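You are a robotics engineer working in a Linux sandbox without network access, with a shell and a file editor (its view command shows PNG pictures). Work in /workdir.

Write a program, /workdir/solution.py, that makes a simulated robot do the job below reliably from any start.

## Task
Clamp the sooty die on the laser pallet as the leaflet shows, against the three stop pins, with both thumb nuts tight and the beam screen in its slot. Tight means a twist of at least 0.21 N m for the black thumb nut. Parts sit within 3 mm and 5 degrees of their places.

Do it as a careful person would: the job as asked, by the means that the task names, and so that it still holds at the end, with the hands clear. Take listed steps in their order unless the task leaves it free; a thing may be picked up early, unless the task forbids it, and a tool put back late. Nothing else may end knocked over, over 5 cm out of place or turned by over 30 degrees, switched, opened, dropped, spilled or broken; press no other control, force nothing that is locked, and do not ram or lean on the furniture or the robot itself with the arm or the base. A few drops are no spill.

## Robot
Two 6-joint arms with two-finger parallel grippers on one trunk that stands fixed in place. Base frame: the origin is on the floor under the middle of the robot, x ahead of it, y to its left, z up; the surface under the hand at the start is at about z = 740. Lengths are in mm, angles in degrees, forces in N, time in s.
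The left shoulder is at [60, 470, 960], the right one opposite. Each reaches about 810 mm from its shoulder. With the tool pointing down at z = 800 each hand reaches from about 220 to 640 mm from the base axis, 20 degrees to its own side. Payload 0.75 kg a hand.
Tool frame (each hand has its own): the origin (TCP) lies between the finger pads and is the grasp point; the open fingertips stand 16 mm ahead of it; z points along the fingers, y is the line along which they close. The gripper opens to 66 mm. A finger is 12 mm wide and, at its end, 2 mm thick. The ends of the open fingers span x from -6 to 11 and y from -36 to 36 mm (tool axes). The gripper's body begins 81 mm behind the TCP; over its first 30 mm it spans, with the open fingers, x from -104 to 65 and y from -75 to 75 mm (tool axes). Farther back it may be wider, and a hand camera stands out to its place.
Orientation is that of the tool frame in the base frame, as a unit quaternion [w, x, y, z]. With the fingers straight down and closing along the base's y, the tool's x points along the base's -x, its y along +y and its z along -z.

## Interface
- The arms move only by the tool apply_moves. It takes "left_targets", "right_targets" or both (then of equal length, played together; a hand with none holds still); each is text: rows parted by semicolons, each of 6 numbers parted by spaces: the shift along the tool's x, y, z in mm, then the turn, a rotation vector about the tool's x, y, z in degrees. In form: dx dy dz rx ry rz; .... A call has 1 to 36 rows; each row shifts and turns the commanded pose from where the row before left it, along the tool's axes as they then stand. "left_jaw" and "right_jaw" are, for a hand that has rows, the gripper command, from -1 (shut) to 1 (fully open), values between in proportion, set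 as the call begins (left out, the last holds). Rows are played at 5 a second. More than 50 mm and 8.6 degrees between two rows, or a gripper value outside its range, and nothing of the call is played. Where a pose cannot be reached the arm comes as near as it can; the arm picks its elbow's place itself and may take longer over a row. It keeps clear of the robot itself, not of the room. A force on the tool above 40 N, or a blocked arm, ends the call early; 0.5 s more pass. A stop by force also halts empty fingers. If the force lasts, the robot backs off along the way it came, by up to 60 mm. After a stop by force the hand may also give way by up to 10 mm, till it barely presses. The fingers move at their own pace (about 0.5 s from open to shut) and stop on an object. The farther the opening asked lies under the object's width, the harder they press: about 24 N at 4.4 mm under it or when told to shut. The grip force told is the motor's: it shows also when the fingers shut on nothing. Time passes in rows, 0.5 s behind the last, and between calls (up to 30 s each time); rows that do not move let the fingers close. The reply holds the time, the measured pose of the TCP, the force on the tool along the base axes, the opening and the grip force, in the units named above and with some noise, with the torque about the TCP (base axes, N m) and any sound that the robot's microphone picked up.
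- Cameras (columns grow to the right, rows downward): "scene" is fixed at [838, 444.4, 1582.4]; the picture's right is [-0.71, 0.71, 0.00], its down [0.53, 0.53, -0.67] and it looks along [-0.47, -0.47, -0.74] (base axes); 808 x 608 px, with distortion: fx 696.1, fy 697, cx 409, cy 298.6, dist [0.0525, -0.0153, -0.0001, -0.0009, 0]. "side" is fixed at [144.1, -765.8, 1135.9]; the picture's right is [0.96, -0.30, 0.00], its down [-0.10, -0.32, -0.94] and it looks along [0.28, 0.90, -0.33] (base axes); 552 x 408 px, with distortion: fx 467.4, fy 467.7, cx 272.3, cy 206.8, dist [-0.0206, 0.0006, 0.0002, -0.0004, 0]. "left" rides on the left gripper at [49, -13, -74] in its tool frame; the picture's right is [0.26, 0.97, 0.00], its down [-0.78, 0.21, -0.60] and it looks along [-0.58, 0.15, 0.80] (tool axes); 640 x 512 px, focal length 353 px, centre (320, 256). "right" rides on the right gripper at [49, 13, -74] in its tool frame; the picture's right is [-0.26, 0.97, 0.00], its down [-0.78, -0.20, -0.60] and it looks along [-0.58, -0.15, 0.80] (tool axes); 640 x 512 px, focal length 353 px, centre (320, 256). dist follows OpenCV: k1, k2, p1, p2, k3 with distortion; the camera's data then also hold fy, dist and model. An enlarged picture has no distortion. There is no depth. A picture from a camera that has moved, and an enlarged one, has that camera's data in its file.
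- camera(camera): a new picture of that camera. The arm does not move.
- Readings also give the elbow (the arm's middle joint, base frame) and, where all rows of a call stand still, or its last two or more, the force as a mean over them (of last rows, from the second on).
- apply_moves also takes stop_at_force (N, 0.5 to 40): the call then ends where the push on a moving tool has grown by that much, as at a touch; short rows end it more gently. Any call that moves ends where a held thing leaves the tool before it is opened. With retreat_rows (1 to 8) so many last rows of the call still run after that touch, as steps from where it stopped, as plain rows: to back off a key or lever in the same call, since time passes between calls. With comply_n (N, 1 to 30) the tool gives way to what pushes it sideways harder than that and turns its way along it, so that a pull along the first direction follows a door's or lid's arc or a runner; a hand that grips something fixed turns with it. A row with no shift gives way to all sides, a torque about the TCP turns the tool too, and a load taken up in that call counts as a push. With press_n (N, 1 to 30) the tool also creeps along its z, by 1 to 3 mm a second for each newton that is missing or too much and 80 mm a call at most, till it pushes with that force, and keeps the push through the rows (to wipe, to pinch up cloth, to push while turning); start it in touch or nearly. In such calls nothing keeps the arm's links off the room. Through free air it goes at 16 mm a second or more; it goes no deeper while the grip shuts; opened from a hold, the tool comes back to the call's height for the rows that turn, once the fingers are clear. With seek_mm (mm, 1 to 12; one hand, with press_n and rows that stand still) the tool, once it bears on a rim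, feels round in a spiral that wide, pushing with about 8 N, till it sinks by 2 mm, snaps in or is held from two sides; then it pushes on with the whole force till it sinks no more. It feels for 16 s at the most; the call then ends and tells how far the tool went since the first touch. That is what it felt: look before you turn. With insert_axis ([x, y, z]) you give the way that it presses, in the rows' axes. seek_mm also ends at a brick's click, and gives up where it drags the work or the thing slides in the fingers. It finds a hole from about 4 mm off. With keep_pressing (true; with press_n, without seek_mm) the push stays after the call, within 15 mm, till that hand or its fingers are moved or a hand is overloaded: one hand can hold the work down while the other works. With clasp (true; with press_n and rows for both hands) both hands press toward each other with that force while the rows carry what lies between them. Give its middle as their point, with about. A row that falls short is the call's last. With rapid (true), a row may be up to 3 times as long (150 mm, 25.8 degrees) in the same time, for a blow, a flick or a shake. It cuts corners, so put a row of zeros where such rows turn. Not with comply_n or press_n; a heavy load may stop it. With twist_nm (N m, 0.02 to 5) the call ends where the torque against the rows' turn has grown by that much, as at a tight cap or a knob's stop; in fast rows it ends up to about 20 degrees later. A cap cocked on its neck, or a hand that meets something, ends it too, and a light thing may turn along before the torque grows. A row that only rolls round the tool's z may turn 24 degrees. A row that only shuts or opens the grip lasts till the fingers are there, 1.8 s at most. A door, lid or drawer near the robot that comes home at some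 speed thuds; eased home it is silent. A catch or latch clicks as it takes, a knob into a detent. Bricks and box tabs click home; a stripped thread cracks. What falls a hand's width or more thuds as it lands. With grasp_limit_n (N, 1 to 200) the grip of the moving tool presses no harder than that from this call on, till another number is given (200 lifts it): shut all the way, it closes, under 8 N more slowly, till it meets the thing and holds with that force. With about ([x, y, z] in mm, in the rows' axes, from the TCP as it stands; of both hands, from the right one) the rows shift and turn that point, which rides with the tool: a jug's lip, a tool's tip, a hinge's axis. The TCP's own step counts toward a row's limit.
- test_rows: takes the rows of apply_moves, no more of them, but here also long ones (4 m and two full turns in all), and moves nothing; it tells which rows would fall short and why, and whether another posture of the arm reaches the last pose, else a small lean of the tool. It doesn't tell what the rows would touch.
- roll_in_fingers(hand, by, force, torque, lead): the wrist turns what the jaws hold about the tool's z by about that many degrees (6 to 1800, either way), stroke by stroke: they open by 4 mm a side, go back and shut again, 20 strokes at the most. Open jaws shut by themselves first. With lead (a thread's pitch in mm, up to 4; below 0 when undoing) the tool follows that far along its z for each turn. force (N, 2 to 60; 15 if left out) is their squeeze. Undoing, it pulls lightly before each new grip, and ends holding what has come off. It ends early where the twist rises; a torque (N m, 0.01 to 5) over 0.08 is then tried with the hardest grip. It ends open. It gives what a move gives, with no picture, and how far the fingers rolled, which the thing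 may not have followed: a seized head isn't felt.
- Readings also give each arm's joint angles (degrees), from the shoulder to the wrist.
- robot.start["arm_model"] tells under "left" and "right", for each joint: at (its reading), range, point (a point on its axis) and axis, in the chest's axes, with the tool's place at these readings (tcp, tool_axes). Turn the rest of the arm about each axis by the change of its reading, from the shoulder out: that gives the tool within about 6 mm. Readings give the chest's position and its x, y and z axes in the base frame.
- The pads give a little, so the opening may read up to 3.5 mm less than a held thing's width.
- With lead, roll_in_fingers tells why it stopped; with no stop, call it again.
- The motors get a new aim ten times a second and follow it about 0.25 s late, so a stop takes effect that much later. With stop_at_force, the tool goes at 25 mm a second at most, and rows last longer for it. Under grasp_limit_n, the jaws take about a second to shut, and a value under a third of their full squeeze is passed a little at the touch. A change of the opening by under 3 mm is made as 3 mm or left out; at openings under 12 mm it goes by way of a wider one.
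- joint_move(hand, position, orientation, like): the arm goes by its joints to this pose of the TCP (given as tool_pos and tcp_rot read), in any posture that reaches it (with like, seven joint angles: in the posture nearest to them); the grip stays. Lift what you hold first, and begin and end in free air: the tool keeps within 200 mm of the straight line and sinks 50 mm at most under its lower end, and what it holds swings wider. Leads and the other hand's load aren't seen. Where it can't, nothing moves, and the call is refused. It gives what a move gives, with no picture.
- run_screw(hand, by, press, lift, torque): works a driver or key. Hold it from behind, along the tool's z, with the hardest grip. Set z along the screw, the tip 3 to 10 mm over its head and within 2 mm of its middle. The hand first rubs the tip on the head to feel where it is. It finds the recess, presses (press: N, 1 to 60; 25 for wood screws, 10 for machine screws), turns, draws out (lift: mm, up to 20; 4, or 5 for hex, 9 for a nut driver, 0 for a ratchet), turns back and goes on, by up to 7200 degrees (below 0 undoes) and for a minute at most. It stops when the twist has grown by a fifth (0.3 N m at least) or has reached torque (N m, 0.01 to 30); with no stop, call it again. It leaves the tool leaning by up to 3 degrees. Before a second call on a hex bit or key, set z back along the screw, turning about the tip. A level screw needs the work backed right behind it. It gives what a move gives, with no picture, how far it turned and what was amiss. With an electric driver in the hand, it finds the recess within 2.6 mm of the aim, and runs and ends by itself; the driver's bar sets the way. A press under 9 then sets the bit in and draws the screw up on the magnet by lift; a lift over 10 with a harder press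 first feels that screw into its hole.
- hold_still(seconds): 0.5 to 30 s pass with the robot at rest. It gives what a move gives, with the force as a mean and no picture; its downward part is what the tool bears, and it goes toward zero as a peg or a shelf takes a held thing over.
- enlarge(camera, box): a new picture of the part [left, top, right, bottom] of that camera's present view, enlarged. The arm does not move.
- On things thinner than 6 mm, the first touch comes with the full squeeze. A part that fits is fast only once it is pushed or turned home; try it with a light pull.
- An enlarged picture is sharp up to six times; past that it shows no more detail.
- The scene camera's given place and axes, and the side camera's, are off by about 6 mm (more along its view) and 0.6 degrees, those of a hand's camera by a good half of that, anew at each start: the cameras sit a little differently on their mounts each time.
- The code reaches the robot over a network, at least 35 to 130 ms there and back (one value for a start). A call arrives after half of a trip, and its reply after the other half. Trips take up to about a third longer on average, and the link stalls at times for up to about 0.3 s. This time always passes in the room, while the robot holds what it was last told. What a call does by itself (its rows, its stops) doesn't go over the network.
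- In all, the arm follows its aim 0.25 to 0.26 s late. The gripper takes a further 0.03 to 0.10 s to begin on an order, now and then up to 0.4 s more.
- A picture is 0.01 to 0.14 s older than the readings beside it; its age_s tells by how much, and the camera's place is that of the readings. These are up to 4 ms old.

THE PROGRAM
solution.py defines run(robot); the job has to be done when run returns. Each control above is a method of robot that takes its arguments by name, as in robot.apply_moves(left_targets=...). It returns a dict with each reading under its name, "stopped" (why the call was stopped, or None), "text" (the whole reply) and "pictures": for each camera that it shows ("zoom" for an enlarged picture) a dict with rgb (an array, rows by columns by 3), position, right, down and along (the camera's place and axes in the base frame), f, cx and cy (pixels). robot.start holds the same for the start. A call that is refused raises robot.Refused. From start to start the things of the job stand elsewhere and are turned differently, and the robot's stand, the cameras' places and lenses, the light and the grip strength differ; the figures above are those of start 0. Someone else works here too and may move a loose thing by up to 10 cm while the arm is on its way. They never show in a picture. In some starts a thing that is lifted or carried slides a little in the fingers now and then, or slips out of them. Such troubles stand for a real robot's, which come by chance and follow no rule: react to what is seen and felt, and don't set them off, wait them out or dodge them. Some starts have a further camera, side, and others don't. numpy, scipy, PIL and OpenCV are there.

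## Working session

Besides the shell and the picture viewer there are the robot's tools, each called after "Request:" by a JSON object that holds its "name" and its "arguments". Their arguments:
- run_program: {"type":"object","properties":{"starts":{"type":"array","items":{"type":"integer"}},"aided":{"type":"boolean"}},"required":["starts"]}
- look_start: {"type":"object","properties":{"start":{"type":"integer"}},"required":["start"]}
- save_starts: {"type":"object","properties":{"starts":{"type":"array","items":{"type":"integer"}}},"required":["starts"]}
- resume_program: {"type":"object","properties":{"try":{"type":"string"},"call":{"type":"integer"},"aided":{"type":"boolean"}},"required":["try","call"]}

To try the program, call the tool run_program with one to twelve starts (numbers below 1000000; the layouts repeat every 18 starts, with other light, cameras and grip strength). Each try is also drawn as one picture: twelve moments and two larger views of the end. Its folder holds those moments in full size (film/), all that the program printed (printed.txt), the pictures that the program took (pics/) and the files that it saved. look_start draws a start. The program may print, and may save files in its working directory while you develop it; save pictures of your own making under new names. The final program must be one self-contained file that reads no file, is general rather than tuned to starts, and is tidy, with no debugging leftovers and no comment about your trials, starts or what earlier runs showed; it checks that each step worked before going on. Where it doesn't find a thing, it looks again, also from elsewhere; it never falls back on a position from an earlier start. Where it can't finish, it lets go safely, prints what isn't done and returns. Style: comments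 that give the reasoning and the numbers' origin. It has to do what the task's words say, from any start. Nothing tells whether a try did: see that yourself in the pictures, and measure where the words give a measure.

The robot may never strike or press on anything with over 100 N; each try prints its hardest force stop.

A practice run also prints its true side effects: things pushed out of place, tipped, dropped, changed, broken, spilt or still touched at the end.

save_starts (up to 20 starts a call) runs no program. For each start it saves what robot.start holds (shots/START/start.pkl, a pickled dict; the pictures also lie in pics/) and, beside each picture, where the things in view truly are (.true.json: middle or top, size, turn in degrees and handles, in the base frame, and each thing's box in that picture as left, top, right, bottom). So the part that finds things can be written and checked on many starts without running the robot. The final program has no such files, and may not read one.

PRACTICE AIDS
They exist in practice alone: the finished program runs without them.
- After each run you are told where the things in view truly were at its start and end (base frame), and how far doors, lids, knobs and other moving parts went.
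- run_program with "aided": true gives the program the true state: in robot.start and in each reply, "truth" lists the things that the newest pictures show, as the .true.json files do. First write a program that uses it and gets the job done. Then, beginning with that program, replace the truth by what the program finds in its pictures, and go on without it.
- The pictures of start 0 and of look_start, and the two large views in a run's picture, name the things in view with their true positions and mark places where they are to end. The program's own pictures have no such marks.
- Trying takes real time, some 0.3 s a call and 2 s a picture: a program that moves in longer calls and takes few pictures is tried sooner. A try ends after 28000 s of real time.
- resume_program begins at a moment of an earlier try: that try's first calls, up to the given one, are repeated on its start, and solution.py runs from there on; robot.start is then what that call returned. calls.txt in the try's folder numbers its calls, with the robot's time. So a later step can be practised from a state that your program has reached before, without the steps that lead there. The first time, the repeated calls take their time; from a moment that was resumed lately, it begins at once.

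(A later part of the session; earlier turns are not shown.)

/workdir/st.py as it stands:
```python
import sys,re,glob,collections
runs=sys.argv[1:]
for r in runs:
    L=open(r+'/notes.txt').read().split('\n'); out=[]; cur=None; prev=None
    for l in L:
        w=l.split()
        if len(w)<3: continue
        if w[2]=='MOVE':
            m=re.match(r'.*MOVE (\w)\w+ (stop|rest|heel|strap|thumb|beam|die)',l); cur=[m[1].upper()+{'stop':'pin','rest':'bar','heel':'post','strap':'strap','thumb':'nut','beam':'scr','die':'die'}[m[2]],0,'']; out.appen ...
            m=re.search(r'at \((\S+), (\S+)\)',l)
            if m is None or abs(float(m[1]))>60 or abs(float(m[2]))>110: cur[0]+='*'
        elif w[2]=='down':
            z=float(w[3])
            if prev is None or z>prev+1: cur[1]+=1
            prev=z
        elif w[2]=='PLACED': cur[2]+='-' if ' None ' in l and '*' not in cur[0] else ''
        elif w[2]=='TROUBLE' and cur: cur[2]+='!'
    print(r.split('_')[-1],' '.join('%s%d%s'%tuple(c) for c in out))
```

```bash
cd /workdir; cp -r src src_v3; python st.py runs/018_start{19,21,22,24,26,27,29,30,31,32,33,35} 2>&1 | cut -c1-220; grep -H -E "TROUBLE|GIVE|turn stop" runs/018_start*/notes.txt | grep -v "twist" | cut -c1-200
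```

```text
start19 Lpin1 Lpin1 Lpin1 Lbar1 Lbar1 Rdie1 Lpost1 Lpost6 Lstrap1 Rstrap1 Lnut1 Lnut1 Rscr2
start21 Lpin1 Lpin1 Lpin1 Lbar1 Lbar1 Rdie*0! Rdie*1 Ldie1 Lpost1! Lpost1 Lpost*1 Lpost1 Lstrap1 Rstrap2 Lnut1 Lnut0! Lnut1 Rscr1
start22 Lpin1 Lpin1 Lpin*1 Lpin1 Lbar1 Lbar1 Rdie*1 Ldie1 Lpost1 Lpost1 Lstrap1 Rstrap1 Lnut1 Lnut1 Rscr1
start24 Lpin1 Lpin1 Lpin1 Lbar1 Lbar0! Lbar0! Lbar1 Rdie*1 Ldie1 Lpost1 Lpost0!
start26 Lpin1 Lpin1 Lpin1 Lbar1 Lbar1 Rdie*1 Ldie1 Lpost1 Lpost1 Lstrap1 Lstrap1 Lnut1 Lnut1 Lscr6! Lscr1- Lscr0! Lscr1
start27 Lpin1 Lpin1 Lpin1 Lbar1 Lbar1 Rdie1 Lpost1 Lpost1 Lstrap1 Rstrap1 Lnut1 Rnut1 Rscr1
start29 Lpin1 Lpin1 Lpin*1 Lpin1 Lbar0! Lbar1 Lbar0! Lbar1 Rdie1- Ldie1 Lpost1 Lpost1 Lstrap1 Rstrap1 Lnut*1 Lnut1 Lnut*1 Lnut2 Rscr1
start30 Lpin1 Lpin1 Lpin*1 Lpin2 Lbar1 Lbar2
start31 Lpin1 Lpin1 Lpin1 Lbar1 Lbar1 Rdie*1 Rdie1 Lpost1 Lpost*1 Lpost1 Lstrap1 Rstrap2 Lnut1 Lnut1 Rscr1
start32 Lpin1 Lpin1 Lpin1 Lbar1 Lbar1 Rdie*1 Ldie1 Lpost1 Lpost1 Lstrap1 Lstrap1 Lnut0! Lnut1 Lnut1 Rscr1
start33 Lpin1 Lpin1 Lpin3 Lbar1 Lbar1 Rdie*1 Ldie0! Ldie1 Lpost1 Lpost1 Lstrap*1 Lstrap1 Rstrap1 Lnut0! Lnut1 Lnut1 Rscr*0 Lscr1
start35 Lpin1 Lpin*1 Rpin1 Lpin*1 Lpin1 Lbar1 Lbar*1 Rbar1 Rdie1 Lpost1 Lpost*1 Rpost1 Rstrap2 Rstrap1 Lnut1 Rnut1 Rscr1!
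runs/018_start19/notes.txt: 1765  150 turn stop 187.50 -0.09 stopped in row 25 (left hand): the torque grew by the amount asked; th
runs/018_start19/notes.txt: 1797  151 turn stop 45.00 -0.04 stopped in row 6 (left hand): the torque grew by the amount asked; the
runs/018_start19/notes.txt: 1876  153 turn stop 172.50 -0.05 stopped in row 23 (left hand): the torque grew by the amount asked; th
runs/018_start19/notes.txt: 1938  154 turn stop 37.50 -0.04 stopped in row 5 (left hand): the torque grew by the amount asked; the
runs/018_start19/notes.txt: 1979  155 turn stop 30.00 -0.07 stopped in row 4 (left hand): the torque grew by the amount asked; the
runs/018_start19/notes.txt: 2058  156 turn stop 37.50 -0.11 stopped in row 5 (left hand): the torque grew by the amount asked; the
runs/018_start19/notes.txt: 2255  160 turn stop 82.50 -0.22 stopped in row 21 (left hand): the force on the tool passed its limit 
runs/018_start19/notes.txt: 2318  162 turn stop 82.50 0.03 stopped in row 12 (left hand): the force on the tool passed its limit 
runs/018_start19/notes.txt: 2320  162 turn stop 85.50 -0.03 stopped in row 2 (left hand): the force on the tool passed its limit a
runs/018_start19/notes.txt: 2323  162 turn stop 88.50 -0.01 stopped in row 2 (left hand): the force on the tool passed its limit a
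runs/018_start19/notes.txt: 2326  162 turn stop 91.50 0.00 stopped in row 2 (left hand): the force on the tool passed its limit a
runs/018_start19/notes.txt: 2329  162 turn stop 94.50 -0.01 stopped in row 2 (left hand): the force on the tool passed its limit a
runs/018_start21/notes.txt:  667   84 TROUBLE the die lies otherwise than thought
runs/018_start21/notes.txt:  878  106 TROUBLE the left arm was stopped: stopped in row 2 (left hand): the held thing left the tool; the commanded pose is now the measured one
runs/018_start21/notes.txt: 1364  160 TROUBLE the left arm was stopped: stopped in row 6 (left hand): the held thing left the tool; the commanded pose is now the measured one
runs/018_start21/notes.txt: 1704  173 turn stop 37.50 -0.05 stopped in row 6 (left hand): the torque grew by the amount asked; the
runs/018_start21/notes.txt: 1778  175 turn stop 30.00 -0.01 stopped in row 5 (left hand): the torque grew by the amount asked; the
runs/018_start21/notes.txt: 2324  187 turn stop 22.50 -0.18 stopped in row 4 (left hand): the torque grew by the amount asked; the
runs/018_start21/notes.txt: 2349  187 turn stop 45.00 0.00 stopped in row 5 (left hand): the torque grew by the amount asked; the
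runs/018_start22/notes.txt: 1785  148 turn stop 37.50 -0.09 stopped in row 6 (left hand): the torque grew by the amount asked; the
runs/018_start22/notes.txt: 1984  152 turn stop 37.50 -0.05 stopped in row 5 (left hand): the torque grew by the amount asked; the
runs/018_start22/notes.txt: 2026  153 turn stop 37.50 -0.09 stopped in row 6 (left hand): the torque grew by the amount asked; the
runs/018_start22/notes.txt: 2087  154 turn stop 172.50 -0.29 stopped in row 24 (left hand): the torque grew by the amount asked; th
runs/018_start22/notes.txt: 2286  158 turn stop 52.50 0.26 stopped in row 11 (left hand): the torque grew by the amount asked; th
runs/018_start22/notes.txt: 2290  158 turn stop 55.50 0.18 stopped in row 2 (left hand): the force on the tool passed its limit a
runs/018_start24/notes.txt:  610   76 TROUBLE the rest bar lies otherwise than thought
runs/018_start24/notes.txt:  626   79 TROUBLE the rest bar lies otherwise than thought
runs/018_start24/notes.txt:  945  115 TROUBLE the heel post is not seen in the fingers
runs/018_start24/notes.txt: 1909  361 GIVE UP a heel post is nowhere to be found
runs/018_start26/notes.txt: 1287  138 turn stop 45.00 -0.01 stopped in row 6 (left hand): the torque grew by the amount asked; the
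runs/018_start26/notes.txt: 1329  139 turn stop 52.50 -0.08 stopped in row 7 (left hand): the torque grew by the amount asked; the
runs/018_start26/notes.txt: 1364  139 turn stop 30.00 -0.04 stopped in row 4 (left hand): the torque grew by the amount asked; the
runs/018_start26/notes.txt: 1379  139 turn stop 82.50 -0.02 stopped in row 7 (left hand): the torque grew by the amount asked; the
runs/018_start26/notes.txt: 1398  140 turn stop 157.50 -0.02 stopped in row 11 (left hand): the torque grew by the amount asked; th
runs/018_start26/notes.txt: 1415  140 turn stop 240.00 0.02 stopped in row 10 (left hand): the torque grew by the amount asked; th
runs/018_start26/notes.txt: 1458  140 turn stop 142.50 -0.07 stopped in row 17 (left hand): the torque grew by the amount asked; th
runs/018_start26/notes.txt: 1475  141 turn stop 195.00 -0.04 stopped in row 7 (left hand): the torque grew by the amount asked; the
runs/018_start26/notes.txt: 1490  141 turn stop 225.00 -0.05 stopped in row 5 (left hand): the torque grew by the amount asked; the
runs/018_start26/notes.txt: 1527  141 turn stop 37.50 -0.06 stopped in row 5 (left hand): the torque grew by the amount asked; the
runs/018_start26/notes.txt: 1572  142 turn stop 30.00 -0.06 stopped in row 5 (left hand): the torque grew by the amount asked; the
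runs/018_start26/notes.txt: 1593  142 turn stop 90.00 -0.02 stopped in row 8 (left hand): the torque grew by the amount asked; the
runs/018_start26/notes.txt: 1707  144 turn stop 225.00 -0.08 stopped in row 31 (left hand): the torque grew by the amount asked; th
runs/018_start26/notes.txt: 1781  146 turn stop 45.00 -0.02 stopped in row 7 (left hand): the torque grew by the amount asked; the
runs/018_start26/notes.txt: 1811  146 turn stop 187.50 -0.07 stopped in row 17 (left hand): the torque grew by the amount asked; th
runs/018_start26/notes.txt: 1840  146 turn stop 30.00 -0.05 stopped in row 5 (left hand): the torque grew by the amount asked; the
runs/018_start26/notes.txt: 1878  147 turn stop 22.50 -0.06 stopped in row 4 (left hand): the torque grew by the amount asked; the
runs/018_start26/notes.txt: 1953  149 turn stop 60.00 -0.09 stopped in row 8 (left hand): the torque grew by the amount asked; the
runs/018_start26/notes.txt: 1993  149 turn stop 45.00 -0.08 stopped in row 7 (left hand): the torque grew by the amount asked; the
runs/018_start26/notes.txt: 2118  151 turn stop 112.50 -0.01 stopped in row 15 (left hand): the torque grew by the amount asked; th
runs/018_start26/notes.txt: 2339  163 turn stop 180.00 -0.14 stopped in row 23 (left hand): the torque grew by the amount asked; th
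runs/018_start26/notes.txt: 2660  177 TROUBLE the beam screen at (52, 0) on the pallet does not go in
runs/018_start26/notes.txt: 2749  186 TROUBLE the beam screen lies otherwise than thought
runs/018_start26/notes.txt: 2847  194 GIVE UP the right hand finds no free way
runs/018_start27/notes.txt: 1238  136 turn stop 172.50 -0.08 stopped in row 23 (left hand): the torque grew by the amount asked; th
runs/018_start27/notes.txt: 1281  137 turn stop 240.00 -0.01 stopped in row 31 (left hand): the torque grew by the amount asked; th
runs/018_start27/notes.txt: 1302  138 turn stop 37.50 -0.02 stopped in row 3 (left hand): the torque grew by the amount asked; the
runs/018_start27/notes.txt: 1322  138 turn stop 195.00 -0.06 stopped in row 22 (left hand): the torque grew by the amount asked; th
runs/018_start27/notes.txt: 1353  139 turn stop 37.50 -0.03 stopped in row 6 (left hand): the torque grew by the amount asked; the
runs/018_start27/notes.txt: 1429  140 turn stop 45.00 -0.06 stopped in row 7 (left hand): the torque grew by the amount asked; the
runs/018_start27/notes.txt: 1474  141 turn stop 30.00 -0.03 stopped in row 4 (left hand): the torque grew by the amount asked; the
runs/018_start27/notes.txt: 1530  142 turn stop 37.50 -0.05 stopped in row 6 (left hand): the torque grew by the amount asked; the
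runs/018_start27/notes.txt: 1553  142 turn stop 180.00 -0.06 stopped in row 20 (left hand): the torque grew by the amount asked; th
runs/018_start27/notes.txt: 1685  145 turn stop 45.00 0.01 stopped in row 6 (right hand): the torque grew by the amount asked; th
runs/018_start27/notes.txt: 1764  147 turn stop 22.50 -0.05 stopped in row 4 (right hand): the torque grew by the amount asked; th
runs/018_start27/notes.txt: 1864  149 turn stop 60.00 -0.03 stopped in row 8 (right hand): the torque grew by the amount asked; th
runs/018_start27/notes.txt: 1900  149 turn stop 22.50 -0.05 stopped in row 3 (right hand): the torque grew by the amount asked; th
runs/018_start27/notes.txt: 1943  150 turn stop 22.50 -0.03 stopped in row 4 (right hand): the torque grew by the amount asked; th
runs/018_start27/notes.txt: 2009  151 turn stop 37.50 -0.28 stopped in row 3 (right hand): the torque grew by the amount asked; th
runs/018_start27/notes.txt: 2119  154 turn stop 30.00 0.01 stopped in row 4 (left hand): the torque grew by the amount asked; the
runs/018_start27/notes.txt: 2166  154 turn stop 202.50 -0.02 stopped in row 21 (left hand): the held thing left the tool; the comma
runs/018_start27/notes.txt: 2209  155 turn stop 240.00 0.03 stopped in row 28 (left hand): the held thing left the tool; the comma
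runs/018_start27/notes.txt: 2246  156 turn stop 45.00 -0.16 stopped in row 4 (left hand): the torque grew by the amount asked; the
runs/018_start29/notes.txt:  620   92 TROUBLE the rest bar lies otherwise than thought
runs/018_start29/notes.txt:  723  104 TROUBLE the rest bar lies otherwise than thought
runs/018_start29/notes.txt: 2296  209 turn stop 150.00 -0.06 stopped in row 20 (left hand): the torque grew by the amount asked; th
runs/018_start29/notes.txt: 2355  209 turn stop 150.00 -0.09 stopped in row 20 (left hand): the torque grew by the amount asked; th
runs/018_start30/notes.txt:  852  115 GIVE UP no hand can bring the die at (1, 1) on the pallet
runs/018_start31/notes.txt: 1641  176 turn stop 180.00 -0.01 stopped in row 24 (left hand): the torque grew by the amount asked; th
runs/018_start31/notes.txt: 2248  189 turn stop 30.00 -0.16 stopped in row 3 (left hand): the torque grew by the amount asked; the
runs/018_start32/notes.txt: 1072  134 TROUBLE the left arm was stopped: stopped in row 4 (left hand): the held thing left the tool; the commanded pose is now the measured one
runs/018_start32/notes.txt: 1282  153 turn stop 187.50 -0.07 stopped in row 26 (left hand): the torque grew by the amount asked; th
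runs/018_start32/notes.txt: 1488  158 turn stop 217.50 -0.07 stopped in row 30 (left hand): the torque grew by the amount asked; th
runs/018_start32/notes.txt: 1539  158 turn stop 195.00 -0.07 stopped in row 27 (left hand): the torque grew by the amount asked; th
runs/018_start32/notes.txt: 1732  162 turn stop 45.00 -0.03 stopped in row 6 (left hand): the torque grew by the amount asked; the
runs/018_start32/notes.txt: 1868  165 turn stop 45.00 -0.04 stopped in row 6 (left hand): the torque grew by the amount asked; the
runs/018_start32/notes.txt: 1936  167 turn stop 22.50 -0.04 stopped in row 3 (left hand): the torque grew by the amount asked; the
runs/018_start32/notes.txt: 1989  167 turn stop 90.00 -0.03 stopped in row 12 (left hand): the held thing left the tool; the comma
runs/018_start32/notes.txt: 2028  168 turn stop 82.50 0.01 stopped in row 11 (left hand): the held thing left the tool; the comma
runs/018_start32/notes.txt: 2069  170 turn stop 75.00 -0.19 stopped in row 3 (left hand): the torque grew by the amount asked; the
runs/018_start32/notes.txt: 2129  171 turn stop 240.00 -0.02 stopped in row 31 (left hand): the held thing left the tool; the comma
runs/018_start32/notes.txt: 2165  172 turn stop 37.50 -0.23 stopped in row 3 (left hand): the torque grew by the amount asked; the
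runs/018_start32/notes.txt: 2217  173 turn stop 82.50 -0.12 stopped in row 11 (left hand): the force on the tool passed its limit 
runs/018_start32/notes.txt: 2220  173 turn stop 85.50 -0.12 stopped in row 2 (left hand): the force on the tool passed its limit a
runs/018_start32/notes.txt: 2222  173 turn stop 88.50 0.05 stopped in row 2 (left hand): the force on the tool passed its limit a
runs/018_start32/notes.txt: 2225  173 turn stop 91.50 0.01 stopped in row 3 (left hand): the force on the tool passed its limit a
runs/018_start32/notes.txt: 2228  173 turn stop 94.50 -0.00 stopped in row 3 (left hand): the force on the tool passed its limit a
runs/018_start32/notes.txt: 2231  173 turn stop 97.50 0.03 stopped in row 2 (left hand): the force on the tool passed its limit a
runs/018_start32/notes.txt: 2234  173 turn stop 100.50 0.00 stopped in row 2 (left hand): the force on the tool passed its limit a
runs/018_start32/notes.txt: 2237  173 turn stop 103.50 -0.04 stopped in row 2 (left hand): the force on the tool passed its limit a
runs/018_start33/notes.txt:  757  101 TROUBLE the die is not where it was
runs/018_start33/notes.txt: 1271  160 TROUBLE the left arm was stopped: stopped in row 8 (left hand): the held thing left the tool; the commanded pose is now the measured one
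runs/018_start33/notes.txt: 1477  176 turn stop 195.00 -0.10 stopped in row 27 (left hand): the torque grew by the amount asked; th
runs/018_start33/notes.txt: 1566  178 turn stop 210.00 -0.07 stopped in row 28 (left hand): the torque grew by the amount asked; th
runs/018_start33/notes.txt: 1682  180 turn stop 172.50 -0.03 stopped in row 24 (left hand): the torque grew by the amount asked; th
runs/018_start33/notes.txt: 1759  181 turn stop 30.00 -0.04 stopped in row 4 (left hand): the torque grew by the amount asked; the
runs/018_start33/notes.txt: 1810  182 turn stop 195.00 -0.05 stopped in row 27 (left hand): the torque grew by the amount asked; th
runs/018_start33/notes.txt: 2559  199 turn stop 157.50 -0.21 stopped in row 20 (left hand): the torque grew by the amount asked; th
runs/018_start35/notes.txt: 1833  181 turn stop 172.50 -0.05 stopped in row 24 (right hand): the torque grew by the amount asked; t
runs/018_start35/notes.txt: 2539  200 GIVE UP the left hand finds no free way
runs/018_start35/notes.txt: 2539  201 TROUBLE the left hand finds no free way
```

```bash
cd /workdir; grep -E "stroke|SWEEP|turn" runs/018_start19/notes.txt | cut -c1-190 | head -230
```

```text
 1272  140 SWEEP left 19 [ -0.24 -69.59  61.61] 0.18
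 1290  141 turn 3.00 0.03 26.10 [ 0.34 -0.28  0.8 ] [  9.3 -14.5  -0.7]
 1291  141 turn 6.00 0.14 26.10 [ 0.35 -0.26  0.76] [  8.3 -14.4   0.4]
 1293  141 turn 9.00 -0.05 26.10 [ 0.18 -0.38  0.66] [  7.8 -13.3   2. ]
 1294  141 turn 12.00 0.17 26.10 [ 0.19 -0.52  0.61] [  6.4 -10.9   0.4]
 1295  141 turn 15.00 0.05 26.10 [ 0.04 -0.46  0.64] [  6.4 -10.    0.5]
 1296  141 turn 18.00 0.07 26.10 [ 0.33 -0.49  0.63] [ 4.5 -9.9 -0.4]
 1298  141 turn 21.00 0.08 26.10 [ 0.3  -0.47  0.73] [ 5.2 -9.5  0.1]
 1299  141 turn 24.00 0.06 26.10 [-0.07 -0.33  0.88] [  6.9 -10.9  -0.4]
 1300  141 turn 27.00 0.04 26.10 [ 0.05 -0.4   0.77] [ 4.5 -7.7  0.4]
 1310  141 turn 135.00 0.06 26.10 [-0.27  0.61  0.64] [-14.1  10.3   3.8]
 1310  141 stroke 0 135.00 False 61.45
 1341  141 turn 135.00 -0.09 26.10 [-0.18  0.68 -0.49] [-14.7  12.1   3.5]
 1341  141 stroke 0.00 135.00 False 60.95
 1364  142 turn 135.00 -0.10 26.10 [ 0.02  1.12 -0.21] [-17.   12.7   4.4]
 1364  142 stroke 0.00 135.00 False 60.37
 1394  143 turn 135.00 -0.06 26.10 [-0.13  0.92 -0.49] [-14.9  11.2   2.6]
 1394  143 stroke 0.00 135.00 False 59.94
 1425  144 turn 135.00 -0.02 26.10 [-1.01  0.22 -1.3 ] [-13.6   8.5   2.7]
 1425  144 stroke 0.00 135.00 False 59.46
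 1459  144 turn 135.00 0.05 26.10 [ 0.1   0.69 -1.14] [-13.3   8.8   2.7]
 1459  144 stroke 0.00 135.00 False 58.79
 1488  145 turn 135.00 -0.01 26.10 [-0.41  0.74 -0.02] [-11.7   7.7   1.7]
 1488  145 stroke 0.00 135.00 False 58.37
 1520  146 turn 135.00 -0.06 26.10 [-0.09  1.06  0.83] [-15.2  11.9   4.1]
 1520  146 stroke 0.00 135.00 False 57.93
 1553  146 turn 135.00 -0.05 26.10 [0.21 1.19 0.29] [-11.8   8.8   0.7]
 1553  146 stroke 0.00 135.00 False 57.76
 1580  147 turn 135.00 0.05 26.10 [0.19 0.77 0.94] [-13.2  10.3   2.9]
 1580  147 stroke 0.00 135.00 False 57.13
 1613  147 turn 135.00 -0.06 26.10 [-0.26  0.76 -0.13] [-15.5  11.5   2.7]
 1613  147 stroke 0.00 135.00 False 56.38
 1654  148 turn 135.00 0.02 26.10 [-0.01  1.05  0.79] [-14.1  12.1   3.8]
 1654  148 stroke 0.00 135.00 False 56.38
 1686  148 turn 135.00 -0.00 26.10 [-0.26  0.95 -1.11] [-13.6   9.8   2.2]
 1686  148 stroke 0.00 135.00 False 55.56
 1714  149 turn 135.00 0.02 26.10 [0.1  1.56 0.88] [-13.5  10.3   3.8]
 1714  149 stroke 0.00 135.00 False 55.27
 1723  149 SWEEP left 33 [-0.34 70.03 61.96] 0.35
 1737  150 turn 3.00 0.05 27.30 [0.24 0.56 0.16] [ 0.5  0.6 -0.4]
 1739  150 turn 6.00 -0.02 26.40 [0.37 0.17 0.46] [-9.2  9.1  1.2]
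 1741  150 turn 9.00 0.03 26.10 [0.62 0.68 0.08] [-10.2   7.    1. ]
 1743  150 turn 12.00 0.07 26.10 [0.56 0.63 0.06] [-4.5  3.2  0.6]
 1746  150 turn 15.00 0.08 26.10 [0.46 0.68 0.06] [ 0.4 -0.2 -0.1]
 1765  150 turn stop 187.50 -0.09 stopped in row 25 (left hand): the torque grew by the amount asked; th
 1768  150 turn 190.50 0.04 26.10 [-0.52  0.35 -0.14] [-8.2  6.1 -8.3]
 1770  150 turn 193.50 0.09 26.10 [-0.53  0.3  -0.13] [ 1.8 -2.7 -4.7]
 1772  150 turn 196.50 0.11 26.10 [-0.12  0.36 -0.22] [ 0.6 -0.6 -3.2]
 1774  150 turn 199.50 0.08 26.10 [-0.1   0.47 -0.21] [ 5.4 -4.7 -6.4]
 1776  150 turn 202.50 0.07 26.10 [-0.12  0.51 -0.3 ] [ 6.7 -5.8 -3.8]
 1780  150 turn 240.00 0.09 26.10 [-0.13  0.8  -0.18] [10.6 -7.8 -3.2]
 1780  150 stroke 0 240.00 False 62.48
 1797  151 turn stop 45.00 -0.04 stopped in row 6 (left hand): the torque grew by the amount asked; the
 1799  151 turn 48.00 0.04 26.40 [-0.38 -0.6   0.27] [ 0.7 -2.7 -8.1]
 1801  151 turn 51.00 0.02 26.40 [-0.4  -0.65  0.38] [-11.3   6.4  -9.6]
 1803  151 turn 54.00 0.08 26.40 [-0.53 -0.57  0.38] [-4.2  1.1 -6.6]
 1805  151 turn 57.00 0.03 26.40 [-0.34 -0.51  0.39] [-5.4  1.8 -6.9]
 1806  151 turn 60.00 0.03 26.40 [-0.35 -0.44  0.39] [-2.5  0.2 -4.2]
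 1818  151 turn 240.00 0.00 26.10 [1.07 1.02 0.57] [  5.1  -3.8 -10.7]
 1818  151 stroke 15.00 240.00 False 60.79
 1844  152 turn 240.00 0.09 26.10 [-0.21  0.59 -0.65] [ 9.1 -7.   0.4]
 1844  152 stroke 15.00 240.00 False 60.08
 1876  153 turn stop 172.50 -0.05 stopped in row 23 (left hand): the torque grew by the amount asked; th
 1878  153 turn 175.50 0.05 26.40 [0.13 1.24 1.03] [ 6.6 -3.4 -2.3]
 1880  153 turn 178.50 0.02 26.40 [0.21 1.24 1.04] [ 7.6 -4.4 -1.2]
 1882  153 turn 181.50 0.06 26.40 [0.25 1.26 1.05] [ 6.8 -4.9 -5.7]
 1883  153 turn 184.50 0.04 26.40 [0.38 1.26 1.06] [ 2.8 -1.7 -3.4]
 1885  153 turn 187.50 0.04 26.40 [0.28 1.41 1.17] [  7.3  -5.6 -10.3]
 1889  153 turn 240.00 0.02 26.40 [1.13 1.18 1.14] [ 6.7 -4.4 -7.4]
 1889  153 stroke 15.00 240.00 False 59.31
 1919  153 turn 240.00 0.11 26.10 [ 0.44  1.43 -0.51] [12.6 -8.6 -0.9]
 1919  153 stroke 15.00 240.00 False 58.67
 1938  154 turn stop 37.50 -0.04 stopped in row 5 (left hand): the torque grew by the amount asked; the
 1939  154 turn 40.50 0.07 26.40 [-0.31 -0.27 -0.19] [ 2.  -3.1 -9.7]
 1941  154 turn 43.50 0.05 26.40 [-0.35 -0.25 -0.18] [  0.3  -0.9 -11.2]
 1943  154 turn 46.50 0.11 26.40 [-0.4  -0.28 -0.18] [-10.2   6.5 -11.1]
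 1946  154 turn 49.50 0.05 26.40 [-0.54 -0.24 -0.17] [  0.7  -0.9 -11.7]
 1948  154 turn 52.50 0.07 26.40 [-0.57 -0.18 -0.16] [ -6.4   3.5 -11.2]
 1962  154 turn 240.00 0.05 26.40 [ 0.84  1.39 -0.19] [  5.4  -2.  -12.5]
 1962  154 stroke 15.00 240.00 False 57.84
 1979  155 turn stop 30.00 -0.07 stopped in row 4 (left hand): the torque grew by the amount asked; the
 1981  155 turn 33.00 0.08 26.40 [-0.13 -0.89  0.11] [ 9.6 -9.  -8.7]
 1983  155 turn 36.00 0.07 26.40 [-0.17 -0.97  0.21] [ -7.4   4.3 -12.9]
 1985  155 turn 39.00 0.00 26.40 [-0.25 -0.87  0.23] [-5.2  2.1 -9.1]
 1986  155 turn 42.00 0.03 26.40 [-0.24 -0.92  0.23] [-10.1   5.   -9.5]
 1988  155 turn 45.00 0.06 26.40 [-0.29 -0.88  0.23] [-3.9  0.9 -9.3]
 2001  155 turn 240.00 0.02 26.40 [0.88 1.02 0.55] [ 6.9 -5.7 -9.2]
 2001  155 stroke 15.00 240.00 False 56.92
 2038  155 turn 240.00 0.04 26.10 [0.16 0.91 0.13] [11.2 -8.7 -0.6]
 2038  155 stroke 15.00 240.00 False 56.15
 2058  156 turn stop 37.50 -0.11 stopped in row 5 (left hand): the torque grew by the amount asked; the
 2060  156 turn 40.50 0.03 26.10 [ 0.42  0.04 -0.83] [ -0.8   0.5 -14.4]
 2062  156 turn 43.50 0.03 26.10 [ 0.25  0.06 -0.71] [ -4.5   3.7 -19.9]
 2065  156 turn 46.50 0.08 26.10 [ 0.21  0.1  -0.71] [ -1.7   0.3 -17.4]
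 2068  156 turn 49.50 0.09 26.10 [ 0.19  0.13 -0.7 ] [  3.5  -2.3 -15.4]
 2070  156 turn 52.50 0.06 26.10 [ 0.16 -0.08 -0.8 ] [ -6.9   5.2 -13.8]
 2083  156 turn 240.00 0.06 26.10 [ 0.02  0.8  -0.51] [  7.   -5.2 -11.4]
 2083  156 stroke 15.00 240.00 False 55.47
 2117  157 turn 240.00 0.43 9.00 [-17.22  -6.56  -1.67] [-16.8   3.    3.7]
 2117  157 stroke 15.00 240.00 False 54.72
 2135  157 turn 18.00 0.37 26.10 [ 0.58  0.34 -0.33] [-1.3  0.9  0. ]
 2135  157 stroke 15.00 18.00 True 54.15
 2139  158 SWEEP left 19 [  0.  -70.   54.8] 0.35
 2157  159 turn 3.00 0.18 26.10 [ 0.   -0.14  0.03] [  8.  -13.7  -2.3]
 2159  159 turn 6.00 -0.07 26.10 [-0.04  0.01  0.13] [ 10.1 -16.4  -3.3]
 2160  159 turn 9.00 0.09 26.10 [ 0.05 -0.09  0.1 ] [  8.4 -13.5  -4.6]
 2162  159 turn 12.00 0.00 26.10 [ 0.01 -0.11  0.1 ] [  7.6 -12.8  -1.5]
 2164  159 turn 15.00 0.16 26.10 [-0.03 -0.09  0.19] [  6.5 -12.3  -3. ]
 2165  159 turn 18.00 0.22 26.10 [-0.03 -0.12  0.2 ] [  6.1 -11.3  -4. ]
 2167  159 turn 21.00 0.18 26.10 [-0.24 -0.14  0.3 ] [  5.  -10.2  -2.8]
 2169  159 turn 24.00 0.18 26.10 [-0.31 -0.17  0.22] [ 5.7 -9.3 -3.4]
 2171  159 turn 27.00 -0.09 26.10 [-0.19  0.12  0.18] [  8.3 -11.7  -3.6]
 2172  159 turn 30.00 0.08 26.10 [-0.19  0.04  0.2 ] [ 5.8 -8.9 -3.3]
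 2174  159 turn 33.00 0.08 26.10 [-0.15  0.02  0.24] [ 4.6 -8.8 -3. ]
 2176  159 turn 36.00 -0.04 26.10 [-0.36  0.08  0.21] [ 6.6 -8.2 -3.9]
 2178  159 turn 39.00 0.06 26.10 [-0.32 -0.02  0.17] [ 6.3 -9.  -2.7]
 2191  159 turn 135.00 0.01 26.10 [-0.11  0.52  0.07] [-12.5   9.5   2.1]
 2191  159 stroke 0 135.00 False 54.68
 2223  159 turn 135.00 0.03 26.10 [ 0.21  0.76 -0.3 ] [-13.5   9.2   1.6]
 2223  159 stroke 0.00 135.00 False 54.22
 2255  160 turn stop 82.50 -0.22 stopped in row 21 (left hand): the force on the tool passed its limit 
 2257  160 turn 85.50 -0.20 26.40 [-2.2   5.84 -1.15] [-21.7  24.4   2.2]
 2257  160 stroke 0.00 85.50 False 53.85
 2273  161 turn 43.50 -0.20 26.40 [-1.32  0.32 -0.06] [ 4.9 -7.5 -1. ]
 2274  161 turn 46.50 0.05 26.10 [-0.86  0.33 -0.43] [ 2.8 -7.6 -1.5]
 2276  161 turn 49.50 0.19 26.10 [-0.48 -0.1  -0.5 ] [ 3.4 -6.8 -0.3]
 2278  161 turn 52.50 0.48 26.40 [-0.9   0.12 -0.35] [ 3.5 -7.7 -1.2]
 2280  161 turn 55.50 0.48 26.40 [-1.16  0.21 -0.43] [ 1.8 -5.2 -1.4]
 2280  161 stroke 40.50 55.50 True 53.70
 2286  161 SWEEP left 33 [ 0.   70.   54.14] 0.35
 2302  162 turn 3.00 0.08 27.80 [ 0.43 -0.    0.8 ] [-3.4  2.1  2.5]
 2305  162 turn 6.00 0.06 27.50 [0.31 0.02 0.8 ] [-4.4  2.6  1. ]
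 2306  162 turn 9.00 0.02 27.00 [0.28 0.14 0.8 ] [-3.   3.   1.1]
 2308  162 turn 12.00 -0.12 26.70 [0.5  0.01 0.69] [-5.8  4.4  0.9]
 2311  162 turn 15.00 0.06 26.40 [ 0.34 -0.38  0.61] [ 3.  -2.9  3. ]
 2318  162 turn stop 82.50 0.03 stopped in row 12 (left hand): the force on the tool passed its limit 
 2320  162 turn stop 85.50 -0.03 stopped in row 2 (left hand): the force on the tool passed its limit a
 2323  162 turn stop 88.50 -0.01 stopped in row 2 (left hand): the force on the tool passed its limit a
 2326  162 turn stop 91.50 0.00 stopped in row 2 (left hand): the force on the tool passed its limit a
 2329  162 turn stop 94.50 -0.01 stopped in row 2 (left hand): the force on the tool passed its limit a
 2331  162 turn 97.50 0.10 0.00 [-17.39   1.55   0.89] [-32.1  19.3   6.6]
 2331  162 stroke 0 97.50 False 55.37
 2349  163 turn 10.50 -0.09 26.70 [0.99 0.17 0.04] [-1.8  1.  -0.2]
 2352  163 turn 13.50 0.01 26.40 [1.3  0.67 0.03] [12.1 -7.8  0.9]
 2354  163 turn 16.50 0.26 26.10 [ 1.41  1.02 -0.06] [ 9.6 -6.1 -1. ]
 2356  163 turn 19.50 0.49 26.10 [1.51 1.19 0.03] [-2.2  2.5 -0.1]
 2356  163 stroke 7.50 19.50 True 54.46
```

```bash
cd /workdir; cat > nt.py <<'EOF'
import sys,re
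for run in sys.argv[1:]:
    print('==',run)
    tot={}; cur=None; buf=[]
    for l in open(run+'/notes.txt'):
        w=l.split()
        if len(w)<3: continue
        if w[2]=='SWEEP':
            y=float(re.search(r'\[\s*(\S+)\s+(\S+)',l).group(2)); cur='+' if y>0 else '-'
            print(' ',w[3],w[4],cur,w[-1]); tot.setdefault(cur,0)
        elif w[2]=='turn':
            if w[3]=='stop': buf.append('%s!%s(%s)'%(w[4].split('.')[0],'F' if 'force' in l else 'H' if 'held' in l else 'T',w[5]))
            else:
                m=re.search(r'\[\s*(\S+)\s+(\S+)\s+(\S+?)\s*\]',l); d=(float(m.group(1))**2+float(m.group(2))**2)**.5
                buf.append('%s:%s'%(w[3].split('.')[0],w[4])+('' if 25.9<float(w[5])<26.5 else '/w'+w[5][:4])+('' if d<2 else '/d%.0f'%d))
        elif w[2]=='stroke':
            tot[cur]+=float(w[4])-float(w[3])
            if tot[cur]>1850: print('     ',round(tot[cur]),w[5],w[6],' '.join(buf[-24:]))
            buf=[]
EOF
python nt.py runs/018_start{21,22,26,27,29,31,32,33,35} | cut -c1-330
```

```text
== runs/018_start21
  left 33 + 0.18
      2040 False 55.42 30!T(-0.01) 33:0.09 36:0.11 39:0.08 42:0.02 45:0.04 240:0.11
  left 23 - 0.35
      1920 False 55.38 165:-0.06
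      2055 False 54.96 165:-0.05
      2190 False 54.42 165:0.18
      2208 True 54.00 33:0.18 36:0.24 39:0.27 42:0.28 45:0.39 48:0.44
  left 33 + 0.35
      2280 False 55.79 3:0.11/w27.9 6:0.04/w27.9 9:0.06/w27.9 12:0.06/w27.9 15:0.06/w27.9 240:0.01/w20.9/d15
      2319 True 54.24 22!T(-0.18) 25:0.21/w28.2 28:0.13/w28.1 31:0.05/w27.9 34:0.03/w27.5 37:-0.05/w27.2 40:-0.17/w26.5 45!T(0.00) 48:0.29/d2 51:0.38/w26.5/d2 54:0.43/w27.0/d2
  left 23 - 0.35
      2214 True 54.08 3:0.47 6:0.50
== runs/018_start22
  left 19 - 0.18
      1890 False 55.46 135:-0.04
      2025 False 53.99 135:0.02
  left 33 + 0.35
      2040 False 55.53 37!T(-0.09) 40:0.06 43:0.04 46:0.08 49:0.06 52:0.06 240:0.07
      2206 True 54.67 172!T(-0.29) 175:0.31 178:0.33 181:0.38
  left 19 - 0.35
      2160 False 54.34 3:0.05 6:0.09 9:0.06 12:0.12 15:0.04 135:0.08
      2295 False 53.99 135:0.15/w27.8
      2430 False 53.64 135:0.13/w23.7/d10
      2565 False 53.60 135:-0.01/w25.2/d8
      2624 False 53.61 52!T(0.26) 55!F(0.18) 58:0.37/w22.6/d10
      2636 True 53.34 16:-0.24 19:0.21 22:0.42 25:0.60
  left 33 + 0.35
      2212 True 55.40 3:0.49/w26.6 6:0.55/w26.6
== runs/018_start26
  left 33 - 0.18
      2040 False 55.51 240:0.05
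  left 33 + 0.35
      2040 False 55.55 240:0.03/w27.9
      2265 False 54.67 240:0.12/w27.9/d6
      2366 False 54.12 112!T(-0.01) 115:0.03/w0.00/d9
      2368 False 53.77 28:-0.08/w27.2/d8
      2372 False 53.76 31:-0.08/w26.9/d8
      2374 False 53.75 34:0.02/w26.5/d8
      2378 False 53.74 37:0.16/d7
      2380 False 53.73 40:0.23/d7
      2384 False 53.72 43:0.43/d7
      2386 True 53.71 46:0.35/w26.5/d7
  left 33 - 0.35
      2250 True 56.32 3:0.06/w27.5 6:0.02/w27.5 9:0.07/w27.5 12:0.04/w27.5 15:0.02/w27.5 180!T(-0.14) 183:0.23/d3 186:0.29/d3 189:0.34/d2 192:0.25/d3 195:0.32/d2 198:0.34/d2 201:0.31/d2 204:0.30/d2 207:0.37/d2 210:0.45/d2
  left 33 + 0.35
      2392 True 55.11 3:0.47/w27.2 6:0.42/w27.5
== runs/018_start27
  left 33 + 0.18
      2040 False 55.07 37!T(-0.05) 40:0.09 43:0.09 46:0.08 49:0.03 52:0.08 180!T(-0.06) 183:0.04 186:0.02 189:0.11 192:0.04 195:0.06 240:0.05
  right 33 - 0.35
      2040 False 55.23 22!T(-0.05) 25:0.07 28:0.04 31:0.04 34:0.03 37:0.09 240:0.02
      2265 False 54.52 22!T(-0.03) 25:0.03 28:0.04 31:0.01 34:0.08 37:0.06 240:0.34/w24.3/d10
      2294 True 54.07 18:0.13/w28.2 21:0.11/w28.2 24:0.10/w27.9 27:-0.00/w27.3 30:-0.04/w27.0 37!T(-0.28) 40:0.33 43:0.43
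  left 33 + 0.35
      2280 False 56.08 3:0.06/w27.9 6:0.06/w27.9 9:0.05/w27.6 12:0.02/w27.3 15:0.05 240:0.08/w24.9/d12
      2505 False 53.98 240:0.15/w12.3/d19
      2523 False 53.98 30!T(0.01) 33:0.33/w27.3/d4
      2696 False 54.25 36:0.27/w28.2 39:0.27/w28.2 42:0.29/w28.2 45:0.19/w28.5 48:0.14/w28.5 51:0.11/w28.2 54:0.06/w27.9 57:0.05/w27.6 60:0.03/w27.3 202!H(-0.02) 205:-0.02/w0.00/d22
      2910 False 53.93 28:0.06/w27.9 31:0.02/w27.6 34:-0.02/w27.3 37:-0.04/w26.7 240!H(0.03)
      2946 True 53.86 18:0.14/w28.5 21:0.20/w28.2 24:0.14/w28.2 27:0.08/w27.9 30:0.07/w27.9 33:0.06/w27.3 36:-0.03/w27.0 45!T(-0.16) 48:0.42/w27.0 51:0.39/w27.3
  right 33 - 0.35
      2302 True 53.97 3:0.28/w27.6 6:0.31/w27.9 9:0.26/w28.2
== runs/018_start29
  right 21 - 0.18
      1905 False 55.22 150:-0.01
  left 33 + 0.35
      2040 False 55.61 150!T(-0.09) 153:0.07 156:0.05 159:0.06 162:0.07 165:0.03 240:0.07
      2265 False 54.88 240:0.41/w27.2/d3
      2268 True 54.15 18:0.30/w28.0
  right 21 - 0.35
      2055 False 54.75 3:0.05/w28.0 6:0.03/w28.0 9:0.03/w28.0 12:-0.00/w28.0 15:-0.05/w28.0 150:0.02
      2190 False 54.11 150:0.07
      2325 True 53.68 150:0.43/w28.0
  left 33 + 0.35
      2277 True 55.59 3:0.12 6:0.37 9:0.48
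== runs/018_start31
  left 33 + 0.18
      2040 False 55.65 240:0.07
      2265 False 54.91 240:0.29/w25.8/d9
  left 22 - 0.35
      1912 False 55.34 157:0.04
      2048 False 54.88 157:-0.00
      2182 False 54.15 157:0.10
      2217 True 54.09 30!T(-0.16) 33:0.20 36:0.16 39:0.19 42:0.19 45:0.19 48:0.27 51:0.31 54:0.34 57:0.37
  left 33 + 0.35
      2295 True 55.48 3:0.29/w28.1 6:0.20/w28.1 9:0.22/w28.1 12:0.16/w27.7 15:0.10/w27.4 18:0.03/w27.0 21:-0.09 24:0.15 27:0.30 30:0.46
  left 22 - 0.35
      2232 True 54.45 3:0.03/w27.0 6:0.05 9:0.28 12:0.37 15:0.41
== runs/018_start32
  left 33 + 0.18
      2040 False 55.92 195!T(-0.07) 198:0.07 201:0.02 204:-0.03 207:0.01 210:0.05 240:0.01
      2265 False 55.43 240:0.04
  left 33 - 0.35
      2040 False 55.53 240:-0.00
      2265 False 54.79 22!T(-0.04) 25:0.05 28:0.02 31:0.06 34:0.08 37:0.03 240:0.06/w28.1
      2343 False 54.01 90!H(-0.03) 93:-0.03/w0.00/d9
      2426 False 53.57 6:0.24/w28.1 9:0.14/w28.1 12:0.10/w28.1 15:0.10/w27.7 18:0.05/w27.7 21:0.03/w27.4 82!H(0.01) 85:-0.06/w0.00/d9
      2469 True 53.93 43:0.28/w28.1 46:0.28/w28.1 49:0.25/w28.1 52:0.20/w28.1 55:0.20/w28.1 58:0.12/w28.1 61:0.05/w27.7 64:-0.01/w27.7 67:-0.01/w27.4 70:-0.06/w26.6 75!T(-0.19) 78:0.32 81:0.36/w26.6 84:0.38/w27.0
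  left 33 + 0.35
      2505 False 55.62 3:0.11/w27.7 6:0.06/w27.7 9:0.03/w27.4 12:0.02/w27.0 15:0.04 240!H(-0.02)
      2540 True 54.21 18:0.22/w28.1 21:0.20/w28.1 24:0.05/w28.1 27:0.11/w27.7 30:0.00/w27.7 33:-0.01/w27.0 36:-0.03/w26.6 37!T(-0.23) 40:-0.14 43:0.22 46:0.41 49:0.42/w26.6
  left 33 - 0.35
      2576 False 55.69 3:0.24/w28.1 6:0.17/w28.1 9:0.10/w28.1 12:0.13/w28.1 15:0.08/w28.1 18:0.00/w27.7 21:0.00/w27.4/d2 82!F(-0.12) 85!F(-0.12) 88!F(0.05) 91!F(0.01) 94!F(-0.00) 97!F(0.03) 100!F(0.00) 103!F(-0.04) 106:0.11/w0.00/d19
      2594 True 53.83 19:-0.02/w27.4 22:0.04/w27.0 25:-0.06 28:0.22 31:0.34 34:0.44/w26.6
== runs/018_start33
  left 33 + 0.18
      2040 False 55.34 195!T(-0.05) 198:-0.04 201:0.03 204:0.04 207:0.06 210:0.05 240:0.04
  left 13 - 0.35
      1890 False 55.29 90:-0.05
      1980 False 54.90 90:0.02
      2070 False 54.63 90:-0.01
      2160 False 54.47 90:0.06
      2250 False 54.19 90:0.18/w25.8/d8
      2265 True 53.97 3:-0.16 6:0.05 9:0.12 12:0.28 15:0.60
  left 33 + 0.35
      2212 True 55.88 3:0.03/w27.7 6:0.05/w27.7 9:0.06/w27.7 12:0.06/w27.7 15:0.05/w27.7 157!T(-0.21) 160:0.29 163:0.28 166:0.28 169:0.35 172:0.42
  left 13 - 0.35
      2280 True 54.13 3:-0.06 6:-0.09 9:0.30 12:0.34 15:0.44
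== runs/018_start35
  right 33 - 0.18
      2040 False 55.77 240:0.03/w28.2
      2265 False 55.04 172!T(-0.05) 175:-0.02/w28.2 178:0.04/w28.2 181:0.05/w28.2 184:0.08/w28.2 187:0.09/w28.2 240:-0.02/w26.9
  left 21 + 0.35
      1905 False 55.42 150:0.04
      2040 False 54.81 150:-0.01
      2175 False 54.35 150:0.03
      2310 True 53.91 150:0.43/w27.4/d3
  right 33 - 0.35
      2295 True 54.26 3:0.22/w28.2 6:0.16/w27.8 9:0.11/w27.5 12:-0.07/w27.4 15:-0.13/w26.9 18:0.07 21:0.25 24:0.33 27:0.36 30:0.40
  left 21 + 0.35
      2316 True 54.09 3:0.27 6:0.45
```

```bash
cd /workdir; sed -n '/^ *8[3-9][0-9] /p' runs/018_start21/notes.txt | grep -v -E " fit | settle " | cut -c1-200; echo; sed -n '/^ *13[3-9][0-9] /p' runs/018_start21/notes.txt | grep -v -E " fit | settle " | cut -c1-200
```

```text
  833   99 calibrate left 0.95 399 [ 0.06  0.19 -0.05  0.03 -0.01  0.04] [0.37 0.22 0.22 0.09 0.09 0.08]
  835  100 measure die 0.87 449 [-1.04  0.04  0.37  0.13  0.04 -0.22] [ 0.56 -0.44 25.37]
  835  100 snap 49 die
  835  100 PLACED die the die at (1, 1) on the pallet [-1.04  0.04  0.37  0.13  0.04 -0.22]
  835  100 CHECKPOINT 305 572.50
  836  101 MOVE left heel post 0.00 the heel post at (0, 100) on the pallet [ 30.2  210.79   6.5 ] [22.38 31.49 97.88  3.96 52.05 20.28] [ 36.25  34.63  89.98   3.81  57.03 104.24]
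  844  102 calibrate left 0.87 601 [-0.23 -0.61  0.   -0.28  0.25 -0.04] [0.6  0.61 0.43 0.11 0.11 0.1 ]
  846  103 measure heel post 0.81 357 [-0.08  0.17  0.04  0.21  0.21 -0.  ] [ 30.13 210.96   6.54]
  846  103 snap 50 heel post
  854  104 measure heel post 0.86 417 [-0.3  -0.05  0.16  0.16  0.22 -0.  ] [ 29.83 210.91   6.66]
  854  104 snap 51 heel post
  857  104 shut 16.80 [-1.3   0.57 -0.22]
  867  104 calibrate left 0.82 213 [ 0.09 -0.16  0.12 -0.03  0.01  0.08] [0.51 0.51 0.41 0.11 0.11 0.1 ]
  870  105 measure heel post 0.81 154 [ -0.94   0.31 -24.31   0.51   1.76   0.01] [  0.47 100.76  19.97]
  870  105 snap 52 heel post
  875  105 down 13.00 [-1.57  0.57 12.69] [-3.   2.4  0.5]
  877  106 down 11.00 [-0.01 -0.06 12.59] [-6.1  4.5  2.9]
  878  106 TROUBLE the left arm was stopped: stopped in row 2 (left hand): the held thing left the tool; the commanded pose is now the measured one
  889  106 calibrate left 0.88 888 [ 0.32 -0.06  0.46 -0.07 -0.18  0.04] [0.51 0.5  0.44 0.11 0.11 0.1 ]
  889  106 LOOK left [ 0.35 99.73  0.  ] ['heel post']
  889  106 snap 53 wide
  897  110 candidate heel post 1 0.07 31 [  1.78 105.1   15.81] [0.03 0.11 0.99]

 1330  155 down -3.50 [-0.09  0.35  0.27] [-0.1  1.  11.8]
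 1341  156 calibrate left 1.00 173 [ 0.31 -0.15 -0.15 -0.03  0.03 -0.01] [0.36 0.33 0.4  0.1  0.1  0.1 ]
 1343  157 measure thumb nut 0.68 377 [-0.12  0.09  0.38 -0.23  0.49 -0.  ] [-0.12 70.09 61.88]
 1343  157 snap 79 thumb nut
 1343  157 PLACED thumb nut the thumb nut at (0, 70) on the pallet [-0.12  0.09  0.38 -0.24  0.49  0.  ]
 1343  157 CHECKPOINT 548 974.80
 1344  157 MOVE left thumb nut 0.22 the thumb nut at (0, -70) on the pallet [-110.98   56.13  -12.5 ] [ 53.17  36.74  93.77  -1.06  59.96 -25.96] [ 47.27  48.6   54.79  10.93  70.88 133.13]
 1351  157 calibrate left 0.97 511 [-0.02  0.05 -0.56  0.48  0.03  0.09] [0.59 0.58 0.42 0.11 0.11 0.1 ]
 1353  158 measure thumb nut 0.78 410 [-0.45  0.16  1.21  0.36  0.27  0.  ] [-111.44   56.3   -11.29]
 1353  158 snap 80 thumb nut
 1360  159 measure thumb nut 0.69 374 [ 0.15 -0.51  1.02  0.23  0.23 -0.  ] [-111.29   55.79  -11.48]
 1360  159 snap 81 thumb nut
 1361  160 shut 27.50 [-1.91  2.49 -0.03]
 1364  160 TROUBLE the left arm was stopped: stopped in row 6 (left hand): the held thing left the tool; the commanded pose is now the measured one
 1375  160 calibrate left 0.88 524 [ 0.13 -0.2   1.36 -0.18 -0.15  0.04] [0.5  0.49 0.44 0.11 0.11 0.1 ]
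 1375  160 LOOK left [-111.55   56.06    0.  ] ['thumb nut']
 1375  160 snap 82 wide
 1378  162 candidate thumb nut 0.74 0.73 418 [-109.84   57.32  -11.77] [-0.  0.  1.]
 1378  162 snap 83 cand
 1379  162 MOVE left thumb nut 0.95 the thumb nut at (0, -70) on the pallet [-109.84   57.32  -12.5 ] [ 53.3   34.94  96.33  -3.05  58.74 145.46] [ 48.7   47.99  55.14   7.67  68.84 -24.54]
 1389  162 calibrate left 0.90 368 [-0.04  0.14 -0.12 -0.34  0.1   0.03] [0.51 0.51 0.42 0.11 0.11 0.1 ]
 1391  163 measure thumb nut 0.76 429 [-0.34 -0.53  1.41 -0.13  0.1  -0.  ] [-110.18   56.79  -11.09]
 1391  163 snap 84 thumb nut
 1399  165 measure thumb nut 0.78 421 [ 0.23  0.15  1.16 -0.23  0.23 -0.  ] [-109.96   56.94  -11.34]
 1399  165 snap 85 thumb nut
```

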